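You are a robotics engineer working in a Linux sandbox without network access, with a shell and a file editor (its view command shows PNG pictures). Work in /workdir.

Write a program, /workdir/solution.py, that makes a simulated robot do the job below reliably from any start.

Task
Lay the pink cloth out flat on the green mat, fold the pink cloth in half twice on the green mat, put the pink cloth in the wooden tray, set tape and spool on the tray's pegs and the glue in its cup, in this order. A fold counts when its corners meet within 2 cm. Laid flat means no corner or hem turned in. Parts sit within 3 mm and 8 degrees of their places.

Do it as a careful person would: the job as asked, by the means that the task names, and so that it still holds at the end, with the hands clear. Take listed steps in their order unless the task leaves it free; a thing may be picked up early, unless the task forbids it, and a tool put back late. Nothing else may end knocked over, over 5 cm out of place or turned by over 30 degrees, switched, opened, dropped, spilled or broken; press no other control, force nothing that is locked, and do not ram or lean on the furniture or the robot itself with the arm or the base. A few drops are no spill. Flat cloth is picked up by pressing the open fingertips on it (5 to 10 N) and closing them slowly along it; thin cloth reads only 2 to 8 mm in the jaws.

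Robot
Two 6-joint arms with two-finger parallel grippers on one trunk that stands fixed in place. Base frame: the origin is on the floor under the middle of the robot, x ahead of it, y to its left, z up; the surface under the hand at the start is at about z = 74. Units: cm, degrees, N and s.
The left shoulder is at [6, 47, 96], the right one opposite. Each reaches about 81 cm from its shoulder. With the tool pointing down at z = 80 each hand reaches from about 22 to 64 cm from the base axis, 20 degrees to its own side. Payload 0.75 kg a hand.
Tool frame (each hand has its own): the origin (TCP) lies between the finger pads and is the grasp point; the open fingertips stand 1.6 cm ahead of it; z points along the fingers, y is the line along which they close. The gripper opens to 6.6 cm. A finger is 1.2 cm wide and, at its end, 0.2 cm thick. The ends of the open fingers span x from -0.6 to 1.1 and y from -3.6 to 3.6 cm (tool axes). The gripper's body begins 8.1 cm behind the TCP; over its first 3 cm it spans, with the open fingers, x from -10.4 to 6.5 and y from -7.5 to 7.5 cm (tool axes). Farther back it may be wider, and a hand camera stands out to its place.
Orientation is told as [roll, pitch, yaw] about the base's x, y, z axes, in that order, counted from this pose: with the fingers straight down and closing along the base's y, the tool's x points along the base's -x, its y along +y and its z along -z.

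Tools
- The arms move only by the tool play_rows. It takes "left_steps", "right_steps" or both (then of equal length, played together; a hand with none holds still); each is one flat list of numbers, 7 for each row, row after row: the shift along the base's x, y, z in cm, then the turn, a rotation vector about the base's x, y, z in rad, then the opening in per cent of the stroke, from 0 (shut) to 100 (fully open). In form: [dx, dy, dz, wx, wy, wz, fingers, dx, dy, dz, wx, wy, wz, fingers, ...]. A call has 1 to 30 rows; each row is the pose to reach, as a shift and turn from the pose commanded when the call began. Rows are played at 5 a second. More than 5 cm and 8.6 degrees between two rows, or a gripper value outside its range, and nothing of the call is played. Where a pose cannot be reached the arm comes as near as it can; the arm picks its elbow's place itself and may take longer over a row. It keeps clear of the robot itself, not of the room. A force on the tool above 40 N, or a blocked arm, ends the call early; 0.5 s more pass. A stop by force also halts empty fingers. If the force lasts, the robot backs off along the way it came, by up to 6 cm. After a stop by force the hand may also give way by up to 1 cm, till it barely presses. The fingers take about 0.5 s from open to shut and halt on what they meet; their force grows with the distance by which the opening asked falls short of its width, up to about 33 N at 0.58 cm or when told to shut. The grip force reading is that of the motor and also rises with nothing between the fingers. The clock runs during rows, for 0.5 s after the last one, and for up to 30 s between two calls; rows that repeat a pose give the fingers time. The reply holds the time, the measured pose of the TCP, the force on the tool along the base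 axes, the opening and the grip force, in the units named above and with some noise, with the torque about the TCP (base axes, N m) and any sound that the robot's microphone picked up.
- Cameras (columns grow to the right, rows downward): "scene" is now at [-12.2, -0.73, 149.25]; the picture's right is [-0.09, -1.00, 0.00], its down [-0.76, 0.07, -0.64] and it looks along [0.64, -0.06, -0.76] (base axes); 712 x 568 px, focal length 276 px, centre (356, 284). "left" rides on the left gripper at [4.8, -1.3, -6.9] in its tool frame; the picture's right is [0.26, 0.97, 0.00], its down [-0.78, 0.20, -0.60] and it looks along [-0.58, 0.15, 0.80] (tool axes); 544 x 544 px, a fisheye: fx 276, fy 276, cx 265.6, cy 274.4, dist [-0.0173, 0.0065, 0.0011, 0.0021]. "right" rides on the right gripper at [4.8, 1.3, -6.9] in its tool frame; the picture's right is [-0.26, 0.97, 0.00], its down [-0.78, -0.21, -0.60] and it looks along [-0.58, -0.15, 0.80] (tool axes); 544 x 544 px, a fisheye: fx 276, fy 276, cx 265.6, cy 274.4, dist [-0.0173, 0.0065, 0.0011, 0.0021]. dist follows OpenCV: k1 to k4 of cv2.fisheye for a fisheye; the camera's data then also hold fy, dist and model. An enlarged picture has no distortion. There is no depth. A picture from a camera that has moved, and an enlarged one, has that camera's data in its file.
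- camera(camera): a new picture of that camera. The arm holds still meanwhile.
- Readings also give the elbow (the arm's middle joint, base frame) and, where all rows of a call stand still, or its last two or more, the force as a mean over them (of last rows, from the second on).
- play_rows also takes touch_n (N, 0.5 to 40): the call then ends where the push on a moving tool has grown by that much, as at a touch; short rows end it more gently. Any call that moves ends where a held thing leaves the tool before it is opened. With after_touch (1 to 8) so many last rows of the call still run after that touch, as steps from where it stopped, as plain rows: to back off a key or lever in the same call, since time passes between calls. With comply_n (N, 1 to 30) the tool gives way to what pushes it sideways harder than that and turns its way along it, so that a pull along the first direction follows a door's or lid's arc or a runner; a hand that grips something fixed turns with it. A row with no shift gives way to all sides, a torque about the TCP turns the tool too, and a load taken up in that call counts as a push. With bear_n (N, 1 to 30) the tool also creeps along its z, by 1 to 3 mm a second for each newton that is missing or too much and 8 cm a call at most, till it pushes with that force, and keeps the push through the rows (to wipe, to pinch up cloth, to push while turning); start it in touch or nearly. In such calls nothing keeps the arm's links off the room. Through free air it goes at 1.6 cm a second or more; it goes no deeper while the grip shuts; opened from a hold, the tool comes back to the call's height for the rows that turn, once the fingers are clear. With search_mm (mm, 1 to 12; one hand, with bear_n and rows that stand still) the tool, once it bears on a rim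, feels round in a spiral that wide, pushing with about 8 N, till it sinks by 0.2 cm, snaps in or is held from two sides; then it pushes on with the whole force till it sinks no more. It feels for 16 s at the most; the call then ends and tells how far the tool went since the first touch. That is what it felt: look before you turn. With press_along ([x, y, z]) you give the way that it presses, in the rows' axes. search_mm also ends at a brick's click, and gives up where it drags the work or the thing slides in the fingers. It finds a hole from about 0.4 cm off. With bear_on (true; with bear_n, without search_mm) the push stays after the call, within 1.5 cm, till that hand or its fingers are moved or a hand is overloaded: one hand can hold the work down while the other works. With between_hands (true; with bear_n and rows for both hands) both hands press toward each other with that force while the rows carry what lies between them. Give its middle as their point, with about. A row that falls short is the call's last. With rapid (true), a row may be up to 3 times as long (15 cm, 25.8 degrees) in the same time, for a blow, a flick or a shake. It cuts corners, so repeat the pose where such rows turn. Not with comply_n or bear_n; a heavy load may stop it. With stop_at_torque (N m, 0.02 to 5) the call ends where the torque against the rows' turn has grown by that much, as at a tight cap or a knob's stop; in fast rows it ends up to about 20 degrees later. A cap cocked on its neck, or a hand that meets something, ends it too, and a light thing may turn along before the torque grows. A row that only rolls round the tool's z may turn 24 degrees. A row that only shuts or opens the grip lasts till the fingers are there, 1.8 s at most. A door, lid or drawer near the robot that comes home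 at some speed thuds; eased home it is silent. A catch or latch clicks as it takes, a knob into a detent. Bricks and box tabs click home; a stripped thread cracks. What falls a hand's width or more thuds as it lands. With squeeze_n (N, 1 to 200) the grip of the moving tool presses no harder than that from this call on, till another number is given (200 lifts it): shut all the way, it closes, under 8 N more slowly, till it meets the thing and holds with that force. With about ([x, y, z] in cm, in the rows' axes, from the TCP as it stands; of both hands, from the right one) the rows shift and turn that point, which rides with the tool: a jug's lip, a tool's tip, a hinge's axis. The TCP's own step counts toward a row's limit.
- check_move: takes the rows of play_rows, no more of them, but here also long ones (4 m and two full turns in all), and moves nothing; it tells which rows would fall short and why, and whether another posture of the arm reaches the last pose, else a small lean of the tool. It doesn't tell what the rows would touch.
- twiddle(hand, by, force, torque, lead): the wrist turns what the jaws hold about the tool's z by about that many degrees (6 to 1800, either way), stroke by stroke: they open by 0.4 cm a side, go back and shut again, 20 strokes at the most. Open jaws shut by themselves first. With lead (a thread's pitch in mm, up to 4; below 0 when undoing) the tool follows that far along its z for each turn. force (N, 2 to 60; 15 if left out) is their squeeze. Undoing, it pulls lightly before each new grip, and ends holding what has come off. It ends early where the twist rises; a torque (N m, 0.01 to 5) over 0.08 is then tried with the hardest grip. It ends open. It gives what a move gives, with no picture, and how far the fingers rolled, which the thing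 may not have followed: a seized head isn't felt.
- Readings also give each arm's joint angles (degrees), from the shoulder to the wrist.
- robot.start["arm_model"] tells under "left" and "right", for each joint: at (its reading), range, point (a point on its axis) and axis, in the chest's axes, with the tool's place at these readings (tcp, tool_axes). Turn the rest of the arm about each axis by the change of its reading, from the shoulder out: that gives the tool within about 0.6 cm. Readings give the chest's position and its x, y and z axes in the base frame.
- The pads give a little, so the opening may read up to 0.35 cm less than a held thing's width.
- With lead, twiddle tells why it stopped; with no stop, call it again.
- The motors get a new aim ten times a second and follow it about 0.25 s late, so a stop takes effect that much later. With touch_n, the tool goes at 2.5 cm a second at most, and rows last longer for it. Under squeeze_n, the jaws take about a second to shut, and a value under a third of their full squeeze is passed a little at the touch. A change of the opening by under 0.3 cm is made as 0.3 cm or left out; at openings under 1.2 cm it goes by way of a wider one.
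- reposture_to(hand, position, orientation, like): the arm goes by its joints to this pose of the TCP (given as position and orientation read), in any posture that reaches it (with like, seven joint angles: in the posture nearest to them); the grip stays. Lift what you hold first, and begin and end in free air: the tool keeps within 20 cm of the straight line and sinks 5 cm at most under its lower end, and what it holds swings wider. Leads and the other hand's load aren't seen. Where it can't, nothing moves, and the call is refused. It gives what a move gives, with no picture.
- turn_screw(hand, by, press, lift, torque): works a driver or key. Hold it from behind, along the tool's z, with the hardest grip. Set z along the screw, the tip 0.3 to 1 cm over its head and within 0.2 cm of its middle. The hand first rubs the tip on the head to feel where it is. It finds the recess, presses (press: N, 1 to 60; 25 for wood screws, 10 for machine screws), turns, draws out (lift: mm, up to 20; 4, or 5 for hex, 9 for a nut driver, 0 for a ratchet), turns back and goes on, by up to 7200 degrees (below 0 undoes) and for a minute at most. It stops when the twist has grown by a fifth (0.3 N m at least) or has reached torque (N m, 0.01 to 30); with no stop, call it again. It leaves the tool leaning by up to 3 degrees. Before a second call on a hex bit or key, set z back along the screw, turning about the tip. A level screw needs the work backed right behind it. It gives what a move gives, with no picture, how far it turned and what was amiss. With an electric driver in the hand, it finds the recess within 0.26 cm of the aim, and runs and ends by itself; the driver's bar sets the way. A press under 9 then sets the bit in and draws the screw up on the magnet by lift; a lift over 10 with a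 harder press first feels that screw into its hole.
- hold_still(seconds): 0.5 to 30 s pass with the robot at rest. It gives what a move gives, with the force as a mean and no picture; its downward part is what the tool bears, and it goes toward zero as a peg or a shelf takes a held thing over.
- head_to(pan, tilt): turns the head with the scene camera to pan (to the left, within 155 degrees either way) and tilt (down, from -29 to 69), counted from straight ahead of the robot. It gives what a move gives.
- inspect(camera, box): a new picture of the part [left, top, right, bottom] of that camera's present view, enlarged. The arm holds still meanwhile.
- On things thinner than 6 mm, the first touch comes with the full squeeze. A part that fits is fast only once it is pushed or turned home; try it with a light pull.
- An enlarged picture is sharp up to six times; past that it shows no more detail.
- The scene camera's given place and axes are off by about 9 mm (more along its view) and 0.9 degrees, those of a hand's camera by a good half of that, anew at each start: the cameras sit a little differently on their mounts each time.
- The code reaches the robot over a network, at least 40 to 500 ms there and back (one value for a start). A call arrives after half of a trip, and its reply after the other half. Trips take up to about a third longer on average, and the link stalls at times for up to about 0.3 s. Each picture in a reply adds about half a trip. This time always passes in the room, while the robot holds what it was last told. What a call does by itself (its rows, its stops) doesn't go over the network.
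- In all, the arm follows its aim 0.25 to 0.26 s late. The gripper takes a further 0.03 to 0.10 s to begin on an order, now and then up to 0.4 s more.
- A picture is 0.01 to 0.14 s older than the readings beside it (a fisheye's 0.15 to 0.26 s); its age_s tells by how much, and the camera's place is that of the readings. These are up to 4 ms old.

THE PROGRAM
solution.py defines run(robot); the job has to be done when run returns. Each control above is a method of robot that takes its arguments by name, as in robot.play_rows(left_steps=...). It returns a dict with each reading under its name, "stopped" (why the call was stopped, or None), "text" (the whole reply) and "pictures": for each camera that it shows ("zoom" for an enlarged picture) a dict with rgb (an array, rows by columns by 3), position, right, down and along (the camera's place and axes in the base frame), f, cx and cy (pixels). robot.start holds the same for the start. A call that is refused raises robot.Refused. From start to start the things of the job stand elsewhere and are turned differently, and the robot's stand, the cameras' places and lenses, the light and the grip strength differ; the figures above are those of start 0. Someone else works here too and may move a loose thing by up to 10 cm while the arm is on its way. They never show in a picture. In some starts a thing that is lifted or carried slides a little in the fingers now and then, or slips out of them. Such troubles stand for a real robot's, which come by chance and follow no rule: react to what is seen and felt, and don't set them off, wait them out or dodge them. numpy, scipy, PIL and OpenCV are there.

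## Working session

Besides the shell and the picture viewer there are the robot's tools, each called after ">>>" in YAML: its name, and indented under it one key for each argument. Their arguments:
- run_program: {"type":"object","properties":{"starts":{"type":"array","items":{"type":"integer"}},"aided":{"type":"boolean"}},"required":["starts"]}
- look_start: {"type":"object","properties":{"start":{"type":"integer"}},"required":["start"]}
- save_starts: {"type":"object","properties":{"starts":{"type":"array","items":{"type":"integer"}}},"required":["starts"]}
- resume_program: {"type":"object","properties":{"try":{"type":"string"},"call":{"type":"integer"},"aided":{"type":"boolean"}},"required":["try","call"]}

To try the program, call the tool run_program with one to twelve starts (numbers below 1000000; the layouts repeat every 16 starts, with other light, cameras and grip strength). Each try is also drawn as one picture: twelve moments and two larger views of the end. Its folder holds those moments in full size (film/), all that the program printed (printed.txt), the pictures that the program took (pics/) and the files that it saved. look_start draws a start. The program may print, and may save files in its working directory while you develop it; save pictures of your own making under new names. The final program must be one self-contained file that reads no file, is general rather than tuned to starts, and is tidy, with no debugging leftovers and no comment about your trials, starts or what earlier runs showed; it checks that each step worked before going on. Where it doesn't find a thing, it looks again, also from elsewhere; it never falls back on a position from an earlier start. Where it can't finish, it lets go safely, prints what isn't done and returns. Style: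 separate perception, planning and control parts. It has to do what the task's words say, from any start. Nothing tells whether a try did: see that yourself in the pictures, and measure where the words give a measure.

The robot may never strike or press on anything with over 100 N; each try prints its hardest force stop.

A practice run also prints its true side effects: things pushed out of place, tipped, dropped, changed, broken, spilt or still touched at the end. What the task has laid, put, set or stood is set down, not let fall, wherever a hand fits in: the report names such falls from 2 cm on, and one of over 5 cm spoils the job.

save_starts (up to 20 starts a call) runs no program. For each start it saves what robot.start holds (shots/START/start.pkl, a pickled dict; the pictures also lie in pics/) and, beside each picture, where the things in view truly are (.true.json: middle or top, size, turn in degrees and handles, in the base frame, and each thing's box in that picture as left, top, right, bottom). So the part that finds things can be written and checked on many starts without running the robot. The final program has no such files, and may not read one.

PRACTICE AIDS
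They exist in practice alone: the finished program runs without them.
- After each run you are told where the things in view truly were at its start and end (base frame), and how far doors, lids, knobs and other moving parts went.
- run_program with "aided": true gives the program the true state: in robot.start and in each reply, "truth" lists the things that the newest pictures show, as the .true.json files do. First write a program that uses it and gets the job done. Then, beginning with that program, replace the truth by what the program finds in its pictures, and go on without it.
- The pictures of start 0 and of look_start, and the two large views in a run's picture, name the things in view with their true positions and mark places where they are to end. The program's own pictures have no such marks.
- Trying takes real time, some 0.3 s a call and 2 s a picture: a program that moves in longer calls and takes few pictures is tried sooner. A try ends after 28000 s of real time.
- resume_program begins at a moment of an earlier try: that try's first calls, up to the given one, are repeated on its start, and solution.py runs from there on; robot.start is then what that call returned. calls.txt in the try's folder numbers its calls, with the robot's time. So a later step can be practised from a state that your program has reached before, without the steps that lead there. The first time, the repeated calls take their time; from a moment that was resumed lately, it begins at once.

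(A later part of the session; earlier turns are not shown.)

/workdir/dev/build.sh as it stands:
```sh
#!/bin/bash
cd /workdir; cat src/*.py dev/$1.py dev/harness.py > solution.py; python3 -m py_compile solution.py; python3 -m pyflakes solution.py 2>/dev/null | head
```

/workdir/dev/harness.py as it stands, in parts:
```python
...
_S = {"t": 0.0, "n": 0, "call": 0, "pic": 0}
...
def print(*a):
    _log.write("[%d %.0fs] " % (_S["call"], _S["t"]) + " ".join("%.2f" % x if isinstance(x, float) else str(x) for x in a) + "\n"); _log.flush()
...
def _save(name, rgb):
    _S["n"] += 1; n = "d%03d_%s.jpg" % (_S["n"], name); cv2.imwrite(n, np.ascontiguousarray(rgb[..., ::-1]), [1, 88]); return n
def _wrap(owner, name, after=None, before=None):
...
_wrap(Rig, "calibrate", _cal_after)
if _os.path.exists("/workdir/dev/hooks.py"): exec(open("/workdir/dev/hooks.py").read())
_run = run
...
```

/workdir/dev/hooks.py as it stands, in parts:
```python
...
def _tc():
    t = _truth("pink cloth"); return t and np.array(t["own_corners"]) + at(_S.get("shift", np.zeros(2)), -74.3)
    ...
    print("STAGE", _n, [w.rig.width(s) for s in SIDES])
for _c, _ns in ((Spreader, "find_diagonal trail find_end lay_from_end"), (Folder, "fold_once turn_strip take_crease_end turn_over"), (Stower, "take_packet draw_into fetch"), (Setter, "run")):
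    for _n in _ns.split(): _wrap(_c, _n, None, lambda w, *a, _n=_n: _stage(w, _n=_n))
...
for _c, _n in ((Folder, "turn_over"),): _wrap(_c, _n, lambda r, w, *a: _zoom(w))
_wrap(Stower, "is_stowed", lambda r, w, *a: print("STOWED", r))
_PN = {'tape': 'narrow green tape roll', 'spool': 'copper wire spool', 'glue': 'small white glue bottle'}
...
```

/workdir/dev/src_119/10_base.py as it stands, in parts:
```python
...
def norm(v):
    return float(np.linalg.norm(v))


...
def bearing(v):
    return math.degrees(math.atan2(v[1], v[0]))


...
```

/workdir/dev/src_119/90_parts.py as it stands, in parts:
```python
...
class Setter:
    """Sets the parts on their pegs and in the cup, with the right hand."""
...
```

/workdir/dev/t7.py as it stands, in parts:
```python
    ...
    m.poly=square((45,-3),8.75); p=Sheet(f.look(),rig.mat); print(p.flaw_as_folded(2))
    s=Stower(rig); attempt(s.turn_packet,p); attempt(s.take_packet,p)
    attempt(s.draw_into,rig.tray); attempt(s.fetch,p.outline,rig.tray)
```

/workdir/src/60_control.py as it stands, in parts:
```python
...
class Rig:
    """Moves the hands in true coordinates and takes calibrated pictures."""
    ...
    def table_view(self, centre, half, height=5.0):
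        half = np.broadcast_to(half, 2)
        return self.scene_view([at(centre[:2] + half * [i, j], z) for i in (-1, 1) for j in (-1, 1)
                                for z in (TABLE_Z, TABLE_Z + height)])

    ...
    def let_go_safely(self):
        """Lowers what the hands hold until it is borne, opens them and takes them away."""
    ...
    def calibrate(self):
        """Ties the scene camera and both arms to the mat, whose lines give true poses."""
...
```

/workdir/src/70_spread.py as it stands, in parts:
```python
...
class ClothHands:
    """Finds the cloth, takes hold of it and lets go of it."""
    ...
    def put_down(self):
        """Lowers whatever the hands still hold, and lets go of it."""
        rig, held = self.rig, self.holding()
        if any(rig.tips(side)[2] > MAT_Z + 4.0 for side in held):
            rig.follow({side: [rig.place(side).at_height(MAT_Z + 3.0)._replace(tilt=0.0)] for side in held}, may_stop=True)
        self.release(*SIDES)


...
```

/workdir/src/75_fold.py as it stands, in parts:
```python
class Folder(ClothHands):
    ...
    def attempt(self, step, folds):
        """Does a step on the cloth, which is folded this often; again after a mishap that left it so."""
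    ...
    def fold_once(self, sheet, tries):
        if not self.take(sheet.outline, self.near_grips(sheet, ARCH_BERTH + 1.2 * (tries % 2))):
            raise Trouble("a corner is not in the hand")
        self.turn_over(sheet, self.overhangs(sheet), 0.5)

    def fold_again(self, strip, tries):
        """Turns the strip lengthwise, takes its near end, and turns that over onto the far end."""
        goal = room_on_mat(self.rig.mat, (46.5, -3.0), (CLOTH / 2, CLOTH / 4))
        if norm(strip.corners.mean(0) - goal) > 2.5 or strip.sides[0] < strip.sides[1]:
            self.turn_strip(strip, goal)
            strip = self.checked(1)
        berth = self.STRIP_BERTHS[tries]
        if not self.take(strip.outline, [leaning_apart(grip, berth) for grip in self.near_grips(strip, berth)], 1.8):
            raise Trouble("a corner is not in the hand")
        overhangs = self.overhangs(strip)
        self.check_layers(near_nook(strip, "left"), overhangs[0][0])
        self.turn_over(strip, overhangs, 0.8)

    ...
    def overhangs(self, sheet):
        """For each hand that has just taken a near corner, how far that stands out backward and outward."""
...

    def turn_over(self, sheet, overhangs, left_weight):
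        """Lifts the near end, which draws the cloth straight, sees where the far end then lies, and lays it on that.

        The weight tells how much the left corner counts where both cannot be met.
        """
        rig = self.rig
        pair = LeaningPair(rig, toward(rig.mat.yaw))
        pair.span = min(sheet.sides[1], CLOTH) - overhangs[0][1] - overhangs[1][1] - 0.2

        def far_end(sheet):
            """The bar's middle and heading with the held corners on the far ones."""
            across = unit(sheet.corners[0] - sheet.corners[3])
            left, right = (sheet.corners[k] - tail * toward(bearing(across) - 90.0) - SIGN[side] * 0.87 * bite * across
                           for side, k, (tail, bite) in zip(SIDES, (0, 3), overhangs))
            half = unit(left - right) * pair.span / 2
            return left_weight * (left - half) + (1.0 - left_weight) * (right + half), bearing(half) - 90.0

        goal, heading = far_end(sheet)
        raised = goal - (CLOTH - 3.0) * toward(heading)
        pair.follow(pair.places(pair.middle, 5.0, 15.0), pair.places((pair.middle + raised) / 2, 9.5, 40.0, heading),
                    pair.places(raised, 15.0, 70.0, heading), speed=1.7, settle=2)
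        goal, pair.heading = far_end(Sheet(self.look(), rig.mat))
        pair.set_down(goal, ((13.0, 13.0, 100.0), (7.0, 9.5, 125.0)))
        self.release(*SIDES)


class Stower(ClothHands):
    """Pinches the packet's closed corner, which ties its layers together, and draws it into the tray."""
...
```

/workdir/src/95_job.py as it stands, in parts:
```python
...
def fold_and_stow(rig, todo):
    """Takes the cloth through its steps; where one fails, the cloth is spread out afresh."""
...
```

```bash
cd /workdir; grep -h "folded?" runs/119_start*/log.txt runs/118_start*/log.txt | cut -c1-260
```

```text
[212 519s]   folded? 1 flaw 0.90 cover 0.496 sides [17.66 35.58 16.15 36.  ] diag [39.22 39.93] dents [0.02 0.14 0.08 0.51] cham [ 0.26  0.28 -0.    0.54] ext 24.4 mid [47.36 -2.3 ] TRUE gap 1.6 far-near L [ 0.6 -0.5 -0.6] R [-0.9 -1.2  0.5]
[219 540s]   folded? 1 flaw 0.46 cover 0.498 sides [35.18 17.49 34.96 16.81] diag [39.41 38.66] dents [0.3  0.11 0.2  0.16] cham [0.83 0.44 0.32 0.28] ext 19.7 mid [46.81 -3.96] TRUE gap 1.8 far-near L [ 0.7  0.5 -0.3] R [ 1.2 -1.2  0.5]
[252 608s]   folded? 2 flaw 0.91 cover 0.257 sides [17.44 18.01 17.77 17.82] diag [25.14 25.09] dents [0.09 0.17 0.02 0.3 ] cham [1.08 0.21 0.23 1.  ] ext 16.0 mid [48.63 -2.28] TRUE gap 2.5 far-near L [-1.3  1.7  0.2] R [ 1.6 -1.7  0. ] L-R [0.8 0.7 0.1]
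[254 608s]   folded? 2 flaw 0.82 cover 0.257 sides [17.5  17.92 17.77 17.82] diag [25.06 25.15] dents [0.09 0.2  0.03 0.31] cham [1.08 0.26 0.14 1.01] ext 16.0 mid [48.62 -2.26] TRUE gap 2.5 far-near L [-1.3  1.7  0.2] R [ 1.6 -1.7  0. ] L-R [0.8 0.7 0.1]
[273 644s]   folded? 2 flaw 1.69 cover 0.266 sides [17.76 18.61 17.01 18.79] diag [25.83 25.23] dents [0.12 0.18 0.32 0.42] cham [1.3  0.12 0.51 0.35] ext 11.3 mid [ 55.35 -47.27] TRUE gap 3.1 far-near L [-1.8  2.5  0.2] R [ 1.6 -1.   0. ] L-R [0.9 0.6 0.1]
[170 455s]   folded? 1 flaw 0.31 cover 0.496 sides [17.13 35.28 17.41 35.01] diag [39.11 39.21] dents [0.19 0.19 0.08 0.31] cham [0.44 0.37 0.56 0.17] ext 22.1 mid [47.06 -2.03] TRUE gap 1.0 far-near L [-0.5  0.1 -0.1] R [ 0.3  1.  -0.1]
[177 478s]   folded? 1 flaw 0.46 cover 0.495 sides [35.56 17.34 34.59 17.21] diag [39.46 38.72] dents [0.23 0.03 0.1  0.17] cham [0.6  0.47 0.31 0.18] ext 20.8 mid [46.77 -3.54] TRUE gap 1.0 far-near L [-0.1 -0.4 -0.2] R [-1.   0.3  0. ]
[209 550s]   folded? 2 flaw 1.02 cover 0.245 sides [15.49 18.   18.12 17.74] diag [25.49 23.46] dents [0.15 0.17 0.11 0.13] cham [ 0.23 -0.06  0.94 -0.24] ext 12.7 mid [48.37 -3.39] TRUE gap 4.0 far-near L [ 0.2 -1.   0.1] R [-0.7  0.3 -0.1] L-R [-0.2 -3.4  0.
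[212 552s]   folded? 2 flaw 0.97 cover 0.245 sides [15.54 18.02 18.07 17.72] diag [25.48 23.49] dents [0.15 0.18 0.07 0.13] cham [ 0.24 -0.03  0.87 -0.31] ext 12.7 mid [48.38 -3.38] TRUE gap 4.0 far-near L [ 0.2 -1.   0.1] R [-0.7  0.3 -0.1] L-R [-0.2 -3.4  0.
[133 301s]   folded? 1 flaw 0.50 cover 0.494 sides [17.19 35.22 17.6  34.98] diag [39.17 39.17] dents [0.06 0.08 0.11 0.44] cham [0.17 0.3  0.41 0.56] ext 21.2 mid [47.15 -1.59] TRUE gap 0.9 far-near L [ 0.4 -0.8  0.1] R [-0.3 -0.5  0. ]
[140 321s]   folded? 1 flaw 0.43 cover 0.489 sides [35.27 17.24 34.71 17.06] diag [38.95 38.98] dents [0.17 0.15 0.15 0.18] cham [0.52 0.78 0.17 0.34] ext 20.4 mid [46.8  -3.37] TRUE gap 0.9 far-near L [0.8 0.3 0.1] R [ 0.7 -0.6  0. ]
[164 368s]   folded? 1 flaw 0.44 cover 0.487 sides [35.54 16.8  34.38 17.33] diag [38.85 38.95] dents [0.16 0.12 0.22 0.23] cham [0.74 0.73 0.02 0.36] ext 20.1 mid [46.18 -3.16] TRUE gap 1.3 far-near L [0.6 0.3 0.1] R [ 1.1 -0.7  0. ]
[185 411s]   folded? 1 flaw 0.45 cover 0.487 sides [35.55 17.04 34.38 17.15] diag [38.87 38.96] dents [0.08 0.13 0.24 0.18] cham [0.62 0.67 0.11 0.4 ] ext 19.1 mid [45.31 -3.1 ] TRUE gap 1.4 far-near L [0.7 0.4 0.1] R [ 1.2 -0.8  0. ]
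[208 455s]   folded? 1 flaw 0.52 cover 0.481 sides [35.09 16.17 34.22 17.28] diag [38.49 38.46] dents [0.07 0.25 0.14 0.13] cham [ 0.57  0.26 -0.1   0.29] ext 17.8 mid [44.43 -3.72] TRUE gap 1.8 far-near L [0.7 0.2 0. ] R [ 1.7 -0.7  0. ]
[215 471s]   folded? 1 flaw 0.39 cover 0.486 sides [35.09 16.51 34.61 17.46] diag [38.81 38.72] dents [0.08 0.25 0.13 0.15] cham [ 0.7   0.26 -0.09  0.46] ext 18.6 mid [45.26 -3.05] TRUE gap 1.3 far-near L [0.7 0.2 0.1] R [ 1.1 -0.6  0. ]
[284 721s]   folded? 1 flaw 0.77 cover 0.503 sides [17.17 35.46 17.78 35.23] diag [39.91 38.94] dents [0.06 0.11 0.   0.48] cham [1.39 0.02 0.5  0.19] ext 23.2 mid [47.91 -5.24] TRUE gap 2.2 far-near L [ 1.9 -0.5 -1. ] R [ 0.6 -1.  -1.3]
[291 743s]   folded? 1 flaw 0.60 cover 0.501 sides [35.16 17.54 35.38 17.42] diag [39.15 39.58] dents [0.16 0.11 0.07 0.09] cham [0.01 1.08 0.32 0.28] ext 20.2 mid [46.76 -4.18] TRUE gap 2.4 far-near L [ 0.8  2.  -1. ] R [ 1.   0.1 -0.3]
[323 809s]   folded? 2 flaw 2.25 cover 0.257 sides [17.19 18.74 16.16 19.35] diag [24.79 25.8 ] dents [0.05 0.14 0.36 0.15] cham [0.48 0.1  1.23 0.13] ext 14.1 mid [47.36 -5.91] TRUE gap 15.9 far-near L [ 9.9 12.2  0.2] R [ 1.5 -0.1  0.1] L-R [-4.3 -6.4  0. ]
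[326 811s]   folded? 2 flaw 2.23 cover 0.257 sides [17.09 18.73 16.26 19.33] diag [24.69 25.89] dents [0.05 0.19 0.38 0.09] cham [0.39 0.09 1.26 0.19] ext 14.1 mid [47.35 -5.9 ] TRUE gap 15.9 far-near L [ 9.9 12.2  0.2] R [ 1.5 -0.1  0.1] L-R [-4.3 -6.4  0. ]
[270 726s]   folded? 1 flaw 1.02 cover 0.485 sides [17.89 35.08 15.27 35.19] diag [38.52 39.13] dents [0.06 0.18 0.03 0.24] cham [ 0.41  0.41 -0.01  0.35] ext 18.7 mid [45.68 -3.39] TRUE gap 1.9 far-near L [ 0.7  1.  -1.5] R [-0.8 -0.2 -0.2]
[118 254s]   folded? 1 flaw 0.75 cover 0.507 sides [17.47 35.17 17.85 35.37] diag [39.35 39.54] dents [0.21 0.14 0.05 0.42] cham [0.43 0.4  0.23 0.7 ] ext 20.2 mid [46.29 -2.79] TRUE gap 1.7 far-near L [ 0.7 -0.1 -0.6] R [ 0.9 -0.9 -1.1]
[125 274s]   folded? 1 flaw 0.40 cover 0.497 sides [35.42 17.5  35.36 17.09] diag [39.59 39.19] dents [0.28 0.12 0.13 0.17] cham [0.22 0.67 0.34 0.06] ext 22.5 mid [46.71 -4.36] TRUE gap 1.7 far-near L [ 0.3  0.6 -0.6] R [ 1.3  0.4 -1.1]
[141 309s]   folded? 1 flaw 0.27 cover 0.495 sides [35.32 16.94 35.05 17.33] diag [39.48 38.79] dents [0.12 0.1  0.05 0.11] cham [0.33 0.3  0.22 0.02] ext 21.7 mid [46.45 -5.51] TRUE gap 1.7 far-near L [ 0.   0.5 -0.6] R [ 1.2  0.6 -1.1]
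[148 324s]   folded? 1 flaw 0.27 cover 0.493 sides [35.32 17.06 35.05 17.19] diag [38.79 39.47] dents [0.1  0.11 0.1  0.11] cham [0.23 0.42 0.09 0.16] ext 20.2 mid [45.41 -3.18] TRUE gap 1.8 far-near L [ 0.   0.5 -0.6] R [ 1.2  0.7 -1.1]
[180 384s]   folded? 2 flaw 0.92 cover 0.251 sides [17.68 18.02 17.37 16.95] diag [24.9  24.61] dents [0.14 0.09 0.12 0.52] cham [0.9  0.38 0.47 0.15] ext 13.6 mid [46.03 -3.23] TRUE gap 3.1 far-near L [-0.3  0.4  1.3] R [ 0.9  0.4 -0.6] L-R [ 2.2 -1.2  0.3]
[182 384s]   folded? 2 flaw 0.94 cover 0.251 sides [17.66 18.04 17.43 16.96] diag [24.96 24.59] dents [0.14 0.11 0.15 0.51] cham [0.9  0.36 0.53 0.16] ext 13.6 mid [46.03 -3.23] TRUE gap 3.1 far-near L [-0.3  0.4  1.3] R [ 0.9  0.4 -0.6] L-R [ 2.2 -1.2  0.3]
[247 645s]   folded? 1 flaw 0.18 cover 0.495 sides [17.19 35.09 17.25 34.88] diag [38.82 39.16] dents [0.03 0.19 0.05 0.2 ] cham [0.19 0.32 0.15 0.2 ] ext 20.4 mid [47.   -5.79] TRUE gap 1.4 far-near L [ 0.5 -0.2 -1.3] R [ 0.6 -0.7 -0.2]
[254 666s]   folded? 1 flaw 0.41 cover 0.495 sides [34.79 17.3  35.1  17.24] diag [39.18 38.79] dents [0.19 0.05 0.1  0.1 ] cham [0.33 0.73 0.32 0.13] ext 21.2 mid [46.93 -3.45] TRUE gap 1.5 far-near L [ 0.3  0.5 -1.4] R [ 0.8  0.3 -0.2]
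[278 716s]   folded? 1 flaw 0.82 cover 0.475 sides [34.81 15.62 33.84 17.49] diag [37.77 38.41] dents [0.2  0.52 0.51 0.22] cham [0.69 0.71 0.98 0.45] ext 22.4 mid [45.82 -2.84] TRUE gap 1.7 far-near L [ 0.4  0.  -1. ] R [ 1.6 -0.6 -0.2]
[299 762s]   folded? 1 flaw 0.89 cover 0.486 sides [35.91 16.51 34.33 17.04] diag [38.98 38.84] dents [0.61 0.32 0.47 0.22] cham [ 1.6   0.86  0.97 -0.13] ext 23.0 mid [45.17 -2.23] TRUE gap 3.1 far-near L [ 1.5  0.5 -1. ] R [ 2.5 -1.8 -0.1]
[118 264s]   folded? 1 flaw 0.49 cover 0.490 sides [17.1  34.62 17.59 34.96] diag [38.73 39.02] dents [0.05 0.33 0.03 0.27] cham [-0.03  0.38  0.15  0.74] ext 20.0 mid [48.66 -8.1 ] TRUE gap 0.8 far-near L [-0.4 -0.6 -0.3] R [-0.5 -0.5  0. ]
[125 284s]   folded? 1 flaw 0.34 cover 0.487 sides [34.57 17.16 34.88 17.29] diag [38.97 38.56] dents [0.3  0.   0.06 0.11] cham [0.61 0.33 0.24 0.24] ext 19.8 mid [46.66 -2.91] TRUE gap 0.7 far-near L [ 0.5 -0.3 -0.2] R [ 0.5 -0.5  0. ]
[148 332s]   folded? 1 flaw 0.40 cover 0.490 sides [35.19 17.15 34.9  17.42] diag [39.19 38.96] dents [0.25 0.17 0.19 0.08] cham [0.71 0.36 0.27 0.21] ext 20.6 mid [45.32 -3.42] TRUE gap 1.0 far-near L [ 0.8 -0.2 -0.3] R [ 0.8 -0.6  0. ]
[181 394s]   folded? 2 flaw 1.27 cover 0.246 sides [17.55 17.7  16.81 18.37] diag [24.08 25.7 ] dents [0.1  0.15 0.05 1.11] cham [0.82 0.44 0.01 1.65] ext 18.3 mid [47.   -1.26] TRUE gap 1.4 far-near L [-0.8 -0.2  0.2] R [ 1.2 -0.5 -0.1] L-R [-0.1  0.6  0.3]
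[184 396s]   folded? 2 flaw 1.26 cover 0.247 sides [17.52 17.7  16.83 18.36] diag [24.11 25.67] dents [0.1  0.17 0.05 1.1 ] cham [0.81 0.43 0.04 1.63] ext 18.3 mid [46.98 -1.27] TRUE gap 1.4 far-near L [-0.8 -0.2  0.2] R [ 1.2 -0.5 -0.1] L-R [-0.1  0.6  0.3]
[203 430s]   folded? 2 flaw 2.21 cover 0.264 sides [17.31 19.31 16.96 18.99] diag [25.64 25.75] dents [0.08 0.17 0.27 0.6 ] cham [1.73 0.69 1.22 0.26] ext 10.0 mid [ 54.82 -47.04] TRUE gap 3.5 far-near L [-1.4  1.9  0. ] R [-0.3  2.7 -0.1] L-R [ 0.9 -0.7 -0.1]
[191 402s]   folded? 1 flaw 0.42 cover 0.505 sides [17.52 35.42 17.47 35.09] diag [39.34 39.37] dents [0.13 0.14 0.13 0.2 ] cham [0.18 0.3  0.25 0.35] ext 20.7 mid [45.83 -2.46] TRUE gap 6.5 far-near L [ 6.2 -0.3  0.5] R [6.5 0.  0.2]
[198 422s]   folded? 1 flaw 0.70 cover 0.502 sides [35.7  17.4  35.38 17.33] diag [39.73 39.38] dents [0.17 0.2  0.01 0.16] cham [0.45 0.8  0.19 0.06] ext 21.7 mid [46.4  -2.96] TRUE gap 6.6 far-near L [0.5 6.2 0.5] R [0.2 6.6 0.2]
[216 457s]   folded? 1 flaw 0.50 cover 0.498 sides [34.84 17.23 35.5  17.52] diag [39.75 38.69] dents [0.18 0.23 0.19 0.21] cham [0.43 0.8  0.48 0.18] ext 21.7 mid [46.61 -3.11] TRUE gap 6.6 far-near L [1.  6.2 0.6] R [0.2 6.6 0.2]
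[240 502s]   folded? 1 flaw 1.01 cover 0.484 sides [35.14 15.68 35.25 17.78] diag [39.45 38.46] dents [0.68 0.16 0.08 0.11] cham [0.65 0.82 0.16 0.25] ext 21.0 mid [46.02 -3.31] TRUE gap 6.2 far-near L [ 0.3  4.6 -0.2] R [0.6 6.2 0.2]
[209 449s]   folded? 1 flaw 0.43 cover 0.493 sides [16.73 35.16 17.63 34.45] diag [38.63 38.99] dents [0.08 0.07 0.03 0.24] cham [0.22 0.15 0.3  0.28] ext 22.3 mid [46.97 -6.19] TRUE gap 1.4 far-near L [ 0.4  0.6 -1.2] R [ 0.2 -0.9 -0.1]
[216 470s]   folded? 1 flaw 0.36 cover 0.491 sides [34.69 17.01 35.11 17.24] diag [39.32 38.42] dents [0.1  0.11 0.06 0.09] cham [0.28 0.24 0.21 0.07] ext 20.7 mid [46.75 -3.44] TRUE gap 1.6 far-near L [ 0.   0.9 -1.3] R [ 0.9 -0.1 -0.1]
[241 516s]   folded? 1 flaw 0.45 cover 0.492 sides [34.75 16.69 35.08 17.41] diag [39.33 38.37] dents [0.1  0.19 0.1  0.07] cham [ 0.29 -0.    0.16  0.08] ext 21.1 mid [46.13 -3.39] TRUE gap 1.3 far-near L [ 0.2  0.9 -0.9] R [ 0.9  0.  -0.1]
[265 560s]   folded? 1 flaw 0.43 cover 0.490 sides [34.83 16.92 35.13 17.31] diag [39.3  38.58] dents [0.23 0.07 0.04 0.12] cham [0.3  0.78 0.3  0.03] ext 22.2 mid [44.61 -3.27] TRUE gap 1.7 far-near L [ 1.3  0.9 -0.5] R [ 0.8  0.1 -0.1]
[290 605s]   folded? 1 flaw 0.45 cover 0.489 sides [34.55 16.68 35.08 17.31] diag [39.22 38.25] dents [0.17 0.08 0.05 0.07] cham [0.12 0.42 0.28 0.1 ] ext 22.4 mid [44.16 -3.48] TRUE gap 2.3 far-near L [ 0.9  1.1 -1.8] R [ 0.9  0.1 -0.1]
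[297 621s]   folded? 1 flaw 0.25 cover 0.489 sides [34.56 17.06 34.82 17.32] diag [38.87 38.55] dents [0.32 0.28 0.06 0.14] cham [0.33 0.34 0.2  0.13] ext 20.3 mid [45.65 -3.39] TRUE gap 1.5 far-near L [ 0.2  1.  -1.1] R [ 0.8  0.1 -0.1]
```

```bash
cd /workdir; python3 - <<'E'
import re
p='src/75_fold.py'; s=open(p).read()
s=s.replace("self.turn_over(sheet, self.overhangs(sheet), 0.5)","self.turn_over(sheet, self.overhangs(sheet), 0.5, (0.0, -0.4))")
s=s.replace("self.turn_over(strip, overhangs, 0.8)","self.turn_over(strip, overhangs, 0.8, (0.6, 0.0))")
s=s.replace("def turn_over(self, sheet, overhangs, left_weight):","def turn_over(self, sheet, overhangs, left_weight, excess):")
s=s.replace("""        The weight tells how much the left corner counts where both cannot be met.
""","""        The weight tells how much the left corner counts where both cannot be met. The excess, forward and
        to the left, makes up for what the uppermost layer draws back when the packet is taken to the tray.
""")
s=s.replace("return left_weight * (left - half) + (1.0 - left_weight) * (right + half), bearing(half) - 90.0",
"return left_weight * (left - half) + (1.0 - left_weight) * (right + half) + excess, bearing(half) - 90.0")
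open(p,'w').write(s)
p='dev/t7.py'; s=open(p).read()
s=s[:s.index("    s=Stower(rig)")]+"    s=Stower(rig); attempt(s.take_packet,p); attempt(s.draw_in); attempt(s.fetch,p.outline); attempt(s.is_stowed)\n"
open(p,'w').write(s)
p='dev/hooks.py'; s=open(p).read()
s=s.replace('(Stower, "take_packet draw_into fetch")','(Stower, "take_packet draw_in fetch")')
s=s.replace('''_wrap(Stower, "is_stowed", lambda r, w, *a: print("STOWED", r))''','''def _stowed(r, w, *a):
    c = _tc(); print("STOWED", r, c is not None and "gap %.1f" % np.linalg.norm(c[:, None] - c, axis=2).max(), c is not None and (c[_S.get("order", [0, 1, 2, 3])] - c.mean(0)).round(1).tolist())
    if r: _save("stowed", w.rig.table_view(w.rig.tray.origin, 15.0, 1.0).rgb)
_wrap(Stower, "is_stowed", _stowed)''')
open(p,'w').write(s)
E
cat > dev/f1.py <<'E'
_LIMIT = 700
_ZOOM = True
_HANDPICS = False
_INPICS = False
def run(robot):
    rig = Rig(robot)
    rig.calibrate()
    try:
        fold_and_stow(rig, [1, 2, 3, 4])
    except (SystemError, Spoilt, Trouble) as t:
        print("gave up cloth", repr(t))
        ClothHands(rig).put_down()
    if _S["t"] < _LIMIT + 100:
        try: Setter(rig).run()
        except Trouble as t: print("gave up", t); rig.let_go_safely()
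E
python3 dev/t7.py 2>&1 | cut -c1-200 | grep -v "^(4\|^(5"; dev/build.sh f1
```

```text
Frame(origin=array([ 50.1 , -10.95]), yaw=0.0)
[35.31 35.39 35.34 35.22] 0.23188409229836643
lay_from_end ok 56 0.3s {('left', np.float64(30.0), np.float64(5.0), np.float64(75.0)): (0.0, array([ -44.,   46.,  105., -101.,   31.,   48.])), ('left', np.float64(30.0), np.float64(10.0), np.float6
[('left', 'B-45/14', array([59.4 ,  6.98]), -75, 32, 2.0), ('right', 'B+45/0', array([ 59.31, -22.92]), 90, 4, 0.5)]
lay_from_end ok 55 0.3s {}
find_diagonal TROUBLE the cloth has slipped out
find_end TROUBLE the cloth has slipped out
fold_once ok 49 0.7s {('left', np.float64(30.0), np.float64(10.0), np.float64(75.0)): (0.0, array([ -44.,   47.,  107., -101.,   32.,   50.]))}
0.6878565305421169
turn_strip ok 20 0.2s {}
0.8900280718748697
fold_again TROUBLE a layer is not in the hand
fold_again TROUBLE the cloth is out of place
1.0402241156363132
take_packet ok 12 0.0s {('left', np.float64(30.0), np.float64(5.0), np.float64(75.0)): (0.0, array([ -48.,   50.,  104., -105.,   30.,   50.])), ('right', np.float64(30.0), np.float64(-10.0), np.float
draw_in ok 14 0.1s {}
fetch ok 0 0.0s {}
is_stowed ok 0 0.1s {}
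Frame(origin=array([50.63, -9.16]), yaw=0.8593693706337291)
[35.39 35.26 35.38 35.36] 0.2586919196447985
lay_from_end ok 56 0.3s {('left', np.float64(30.0), np.float64(10.0), np.float64(75.0)): (0.0, array([ -41.,   46.,  108., -101.,   33.,   51.]))}
[('left', 'B-45/15', array([59.98,  8.74]), -75, 30, 1.9), ('right', 'B+36/0', array([ 59.82, -20.92]), 90, 12, 1.2)]
lay_from_end ok 55 0.3s {}
find_diagonal TROUBLE the cloth has slipped out
find_end TROUBLE the cloth has slipped out
fold_once ok 49 0.6s {('left', np.float64(30.0), np.float64(10.0), np.float64(75.0)): (0.0, array([ -41.,   46.,  109., -101.,   33.,   52.]))}
0.6963303849931108
turn_strip ok 19 0.2s {}
0.9015388392791301
fold_again TROUBLE a layer is not in the hand
fold_again TROUBLE the cloth is out of place
0.8867972309574021
take_packet ok 12 0.0s {('left', np.float64(30.0), np.float64(5.0), np.float64(75.0)): (0.0, array([ -49.,   50.,  103., -106.,   29.,   50.])), ('right', np.float64(30.0), np.float64(-10.0), np.float
draw_in ok 14 0.1s {}
fetch ok 0 0.0s {}
is_stowed ok 0 0.0s {}
```

```bash
cd /workdir; python3 dev/brief.py runs/119_start* | cut -c1-420
```

```text
== runs/119_start10 001:0.33 
  [21 28s] HEAP <STOP r6 (left hand): changed by as much as w> <STOP r5 (left hand): passed its limit at 40 > <spreading: r5 (left hand): passed its limit > 003:0.33 
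  [35 60s] HEAP <STOP r6 (left hand): changed by as much as w> <STOP r6 (left hand): passed its limit at 40 > <spreading: r6 (left hand): passed its limit > 005:0.31 
  [49 93s] HEAP Lb+ trail 007:0.34 Rb+ find_end 009:0.64 <STOP r5 (right hand): changed by as much as > <STOP r4 (right hand): passed its limit at 40> <spreading: r4 (right hand): passed its limit> 011:0.67 FLAT=14.48F(0.0) 
  [92 217s] END LpRp+ 012:0.63 FLAT=9.87F(6.7) 
  [104 255s] END LbRb+ 015:0.97 FLAT=1.60F(33.2) 
  [127 316s] END <STOP r7 (left hand): changed by as much as w> <STOP r6 (left hand): passed its limit at 40 > <spreading: r6 (left hand): passed its limit > 018:0.97 FLAT=1.16F(33.8) 
  [140 351s] END <STOP r9 (left hand): changed by as much as w> LbRb+ 021:0.95 FLAT=1.73F(33.1) 
  [163 410s] END LbRb+ 024:1.00 FLAT=0.41T(35.0) 025:1.00 
  [186 467s] fold_once <STOP r9 (left hand): changed by as much as w> LbRb+ flip 028:0.54 031:0.50 F1=0.90(1.6) rot 032:0.50 F1=0.46(1.8) <STOP r7 (left hand): changed by as much as w> Lb+ crease 034:0.49 <STOP r6 (right hand): changed by as much as > flip 036:0.26 038:0.26 F2=0.91(2.5) 039:0.26 F2=0.82(2.5) 
  [254 608s] take_packet draw_into 041:0.27 F2=1.69(3.1) <STOWED True> end 644s
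== runs/119_start11 001:0.30 
  [21 31s] HEAP Lb+ trail 003:0.31 Rb+ find_end 005:0.64 006:0.65 FLAT=15.78F(14.5) 
  [54 133s] END <STOP r6 (left hand): changed by as much as w> LbRb+ 009:0.92 FLAT=2.85F(31.3) 
  [77 198s] END LbRb+ 012:0.92 FLAT=1.99F(32.2) 
  [100 267s] END LbRb+ 015:0.78 FLAT=9.92F(18.0) 
  [122 333s] END LbRb+ 018:0.99 FLAT=0.49T(34.6) 019:0.99 
  [145 398s] fold_once LbRb+ flip 022:0.54 025:0.50 F1=0.31(1.0) rot 026:0.50 F1=0.46(1.0) Lb+ crease 028:0.49 <STOP r6 (right hand): changed by as much as > flip 030:0.24 032:0.24 F2=1.02(4.0) <starting over (not really) the cloth does no> 033:0.24 F2=0.97(4.0) 
  [212 552s] take_packet draw_into 035:0.32 <STOWED False> 036:0.27 037:0.32 fetch Rp+ <gave up cloth Spoilt('the cloth does not lie> end 625s
== runs/119_start12 001:0.26 
  [21 27s] HEAP Lb-[0.0,6.6] 003:0.24 Lb+ trail 005:0.26 006:0.28 Rb+ trail 008:0.45 <STOP r6 (left hand): passed its limit at 40 > <spreading: r6 (left hand): passed its limit > 010:0.46 
  [81 184s] HEAP <STOP r8 (left hand): changed by as much as w> <STOP r3 (left hand): passed its limit at 40 > <spreading: r3 (left hand): passed its limit > 012:0.46 
  [94 213s] HEAP <STOP r9 (left hand): changed by as much as w> <STOP r5 (left hand): passed its limit at 43 > <spreading: r5 (left hand): passed its limit > 014:0.46 
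  [107 248s] HEAP <STOP r6 (left hand): passed its limit at 40 > <spreading: r6 (left hand): passed its limit > 016:0.46 
  [120 279s] HEAP Lb+ trail 018:0.40 Rb+ find_end 020:0.35 Lb+ 022:0.40 Rb-[0.19,0.0] 024:0.39 Rb+ <spreading: the hands hold the cloth too clos> 026:0.43 
  [197 497s] HEAP Lb+ trail 028:0.33 Rb+ find_end 030:0.46 Lb+ 032:0.35 Rp-[0.15,0.0] 033:0.37 Rp+ <spreading: the hands hold the cloth too clos> 034:0.29 <gave up cloth SystemError('time')> end 670s
== runs/119_start13 001:0.28 
  [21 25s] HEAP Lb+ trail 003:0.40 Rb-[0.17,0.0] 005:0.39 Rb+ find_end 007:0.51 Rb+ 009:0.78 010:0.76 FLAT=6.84F(19.7) 
  [84 190s] END <STOP r8 (left hand): changed by as much as w> LbRb+ 013:0.98 FLAT=0.49T(33.9) 014:0.98 
  [108 247s] fold_once LbRb+ flip 017:0.54 020:0.49 F1=0.50(0.9) rot 021:0.49 F1=0.43(0.9) <STOP r7 (left hand): changed by as much as w> Lb+ crease 023:0.48 <STOP r5 (right hand): changed by as much as > <folding: the crease is not in the hand> 025:0.49 F1=0.44(1.3) Lb+ crease 027:0.48 <STOP r5 (right hand): changed by as much as > <STOP r6 (right hand): passed its limit at 40> <folding: r6 (right hand): passed its 
  [239 518s] HEAP Lb+ trail 040:0.29 041:0.31 <STOP r6 (left hand): changed by as much as w> Lb+ trail 043:0.33 Rb+ find_end 045:0.43 Lb-[0.0,0.16] 047:0.43 Lp+ 048:0.53 Lb+ <spreading: the cloth has slipped out> 050:0.19 <gave up cloth SystemError('time')> end 748s
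== runs/119_start14 001:0.31 
  [21 28s] HEAP Lb-[0.0,6.55] 003:0.31 Lb+ trail 005:0.35 Rb+ find_end 007:0.41 <STOP r8 (left hand): changed by as much as w> <STOP r5 (left hand): passed its limit at 40 > <spreading: r5 (left hand): passed its limit > 009:0.46 
  [79 182s] HEAP Rb+ trail 011:0.38 Lb+ find_end 013:0.46 Rb+ 015:0.53 016:0.53 
  [127 315s] END LbRb+ 019:0.71 FLAT=8.12F(19.7) 
  [150 380s] END LbRb-[0.0,0.0] <spreading: a corner is not in the hand> 022:0.70 FLAT=8.13F(16.5) 
  [166 417s] END LpRp-[0.22,0.0] <spreading: a corner is not in the hand> 023:0.64 FLAT=8.39F(17.9) 
  [174 442s] END LpRp+ 024:0.59 
  [186 482s] HEAP Lb+ trail 026:0.33 Rb+ find_end 028:0.44 <STOP r8 (left hand): changed by as much as w> Lb+ 030:0.75 031:0.75 FLAT=5.56F(21.2) 
  [235 613s] END LbRb+ 034:0.99 FLAT=0.65T(33.8) 035:0.99 
  [258 669s] fold_once <STOP r7 (left hand): changed by as much as w> LbRb+ flip 038:0.55 041:0.50 F1=0.77(2.2) rot 042:0.50 F1=0.60(2.4) Lb+ crease 044:0.49 <STOP r5 (right hand): changed by as much as > flip 046:0.24 048:0.26 F2=2.25(15.9) <starting over (not really) the cloth does no> 049:0.26 F2=2.23(15.9) 
  [326 811s] take_packet draw_into 051:0.32 <STOWED False> 052:0.23 053:0.32 fetch Rp+ <gave up cloth Spoilt('the cloth does not lie> end 881s
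== runs/119_start15 001:0.25 
  [21 31s] HEAP Lb+ trail 003:0.32 Rb+ find_end 005:0.46 <STOP r9 (left hand): changed by as much as w> Lb+ 007:0.31 <spreading: the hand found no hold> 008:0.34 
  [72 173s] HEAP Lb+ trail 010:0.36 Rb+ find_end 012:0.51 Rb+ 014:0.38 Rb+ 016:0.41 <STOP r9 (right hand): changed by as much as > Rb+ 018:0.60 019:0.60 FLAT=9.83F(17.2) 
  [154 416s] END <STOP r7 (left hand): changed by as much as w> LbRb+ 022:0.91 FLAT=1.99F(31.3) 
  [178 480s] END LbRb+ 025:0.97 FLAT=1.31F(31.3) 
  [200 539s] END LbRb+ 028:0.98 FLAT=1.35F(32.3) 
  [222 604s] END LbRb+ 031:0.99 FLAT=1.09T(33.0) 032:0.99 
  [245 663s] fold_once LbRb+ flip 035:0.49 038:0.49 F1=1.02(1.9) <starting over (not really) the cloth does no> 039:0.49 <gave up cloth SystemError('time')> end 730s
== runs/119_start4 001:0.30 
  [21 24s] HEAP Lb+ trail 003:0.39 Rb+ find_end 005:0.53 Rb+ 007:0.73 008:0.75 FLAT=6.16F(19.3) 
  [70 149s] END LbRb+ 011:0.99 FLAT=0.55T(34.8) 012:0.99 
  [93 208s] fold_once LbRb+ flip 015:0.53 018:0.51 F1=0.75(1.7) rot 019:0.50 F1=0.40(1.7) Lb-[0.0,0.0] <folding: a corner is not in the hand> 021:0.50 F1=0.27(1.7) rot 022:0.49 F1=0.27(1.8) Lb+ crease 024:0.49 <STOP r9 (right hand): changed by as much as > flip 026:0.22 028:0.25 F2=0.92(3.1) 029:0.25 F2=0.94(3.1) 
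  [182 384s] take_packet draw_into 031:0.34 <STOWED False> 032:0.29 033:0.34 fetch Rp+ <gave up cloth Spoilt('the cloth does not lie> 
  [214 447s] PARTS insT insT <STOP r6 (right hand): changed by as much as > <STOP r3 (right hand): it sank and bears agai> insT end 536s
== runs/119_start5 001:0.31 
  [21 29s] HEAP Lb-[0.0,6.59] 003:0.31 Lb+ trail 005:0.29 Rb+ find_end 007:0.35 Lb+ 009:0.78 010:0.82 FLAT=5.10F(20.5) 
  [86 212s] END LbRb+ 013:0.98 FLAT=1.65F(31.7) 
  [108 269s] END <STOP r7 (left hand): changed by as much as w> LbRb+ 016:0.99 FLAT=0.66T(32.3) 
  [131 332s] END <STOP r8 (left hand): the arm was blocked (ha> <spreading: r8 (left hand): the arm was block> 019:0.95 FLAT=2.10F(32.8) 
  [144 365s] END <STOP r8 (left hand): the arm was blocked (ha> <spreading: r8 (left hand): the arm was block> 022:0.91 FLAT=4.57F(29.1) 
  [157 398s] END <STOP r5 (right hand): changed by as much as > <STOP r8 (left hand): the arm was blocked (ha> <spreading: r8 (left hand): the arm was block> 025:0.89 FLAT=4.42F(28.5) 
  [171 432s] END LbRb+ 028:0.91 FLAT=2.87F(31.1) 
  [194 501s] END LbRb+ <spreading: the cloth has slipped out> <STOP r11 (left hand): passed its limit at 45> 031:0.27 
  [211 547s] HEAP Lb+ trail 033:0.39 <STOP r9 (right hand): changed by as much as > Rb-[0.22,0.0] 035:0.39 Rb+ find_end 037:0.45 Lb+ 039:0.29 Lb+ 041:0.23 <spreading: the hand found no hold> 042:0.27 <gave up cloth SystemError('time')> end 768s
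== runs/119_start6 001:0.28 
  [21 29s] HEAP Lb-[0.0,6.6] 003:0.27 Lb+ trail 005:0.49 Rb-[0.16,0.0] 007:0.48 Rb+ find_end 009:0.44 Lb+ 011:0.30 Rb+ <spreading: the hands hold the cloth too clos> 013:0.40 
  [115 289s] HEAP <STOP r6 (right hand): changed by as much as > Rb+ trail 015:0.53 Lb+ find_end 017:0.47 Lb+ 019:0.30 Lb+ 021:0.44 Rb+ 023:0.63 024:0.64 FLAT=12.02F(17.1) 
  [197 530s] END <STOP r8 (right hand): changed by as much as > LbRb+ 027:0.98 FLAT=0.62T(34.5) 028:0.98 
  [221 593s] fold_once <STOP r7 (left hand): changed by as much as w> LbRb+ flip 031:0.55 034:0.50 F1=0.18(1.4) rot 035:0.50 F1=0.41(1.5) Lb+ crease 037:0.48 <STOP r7 (right hand): changed by as much as > <STOP r1 (right hand): the held thing left th> <folding: the crease is not in the hand> 039:0.48 F1=0.82(1.7) Lb+ crease 041:0.47 <STOP r5 (right hand): changed by as much as > <STOP r6 (right hand): passed its limi
== runs/119_start7 001:0.22 
  [21 28s] HEAP Lb+ trail 003:0.36 Rb+ find_end 005:0.42 Rb+ 007:0.51 008:0.53 
  [70 156s] END LbRb+ 011:0.76 FLAT=6.51F(21.8) 
  [93 230s] END LbRb-[0.26,0.0] <spreading: a corner is not in the hand> 014:0.75 FLAT=5.55F(22.2) 
  [109 270s] END LbRb+ 017:0.87 FLAT=3.78F(25.2) 
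  [132 330s] HEAP Rb+ trail 019:0.36 <STOP r7 (left hand): changed by as much as w> Lb+ find_end 021:0.58 022:0.61 FLAT=16.25F(0.0) 
  [165 419s] END LbRb-[0.0,0.18] <spreading: a corner is not in the hand> 025:0.59 
  [181 455s] HEAP Rb+ trail 027:0.41 Lb-[0.0,1.25] 029:0.40 Lb+ find_end 031:0.40 Rb+ 033:0.33 <spreading: the hand found no hold> 034:0.37 <gave up cloth SystemError('time')> end 627s
== runs/119_start8 001:0.31 
  [21 26s] HEAP <STOP r6 (left hand): changed by as much as w> Lb+ trail 003:0.35 Rb+ find_end 005:0.46 Rb+ 007:0.86 008:0.89 FLAT=4.78F(23.5) 
  [70 162s] END LbRb+ 011:0.98 FLAT=0.69T(33.7) 012:0.98 
  [93 216s] fold_once LbRb+ flip 015:0.53 018:0.49 F1=0.49(0.8) rot 019:0.49 F1=0.34(0.7) Lb+ crease 021:0.49 <STOP r6 (right hand): changed by as much as > <folding: the crease is not in the hand> 023:0.49 F1=0.40(1.0) <STOP r6 (left hand): changed by as much as w> Lb+ crease 025:0.48 <STOP r3 (right hand): changed by as much as > flip 027:0.25 029:0.25 F2=1.27(1.4) <starting over (not really) the cloth does no> 030
  [184 396s] take_packet draw_into 032:0.26 F2=2.21(3.5) <STOWED True> 
  [203 430s] PARTS insT <STOP r5 (right hand): changed by as much as > <STOP r3 (right hand): it sank and bears agai> insT <STOP r6 (right hand): changed by as much as > <STOP r3 (right hand): it sank and bears agai> insT end 535s
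== runs/119_start9 001:0.30 
  [21 27s] HEAP Lb+ trail 003:0.37 Rb+ find_end 005:0.43 Lb+ 007:0.35 Lb+ 009:0.34 Lb+ 011:0.62 012:0.66 FLAT=7.58F(15.5) 
  [102 253s] END LbRb+ 015:0.95 FLAT=1.54F(30.3) 
  [125 313s] END <STOP r4 (right hand): changed by as much as > LbRb+ 018:0.96 FLAT=1.94F(31.5) 
  [148 370s] END LbRb+ 021:0.97 FLAT=1.73F(31.3) 
  [170 435s] END LbRb+ 024:0.96 FLAT=1.79F(30.7) 
  [192 496s] END <SHORT left [32.45 12.17 76.38] [30.77 10.22 > LbRb+ 027:0.95 FLAT=2.04F(31.4) 
  [214 563s] END <STOP r4 (left hand): changed by as much as w> LbRb+ 030:0.99 FLAT=1.06T(32.9) <gave up cloth SystemError('time')> end 625s
```

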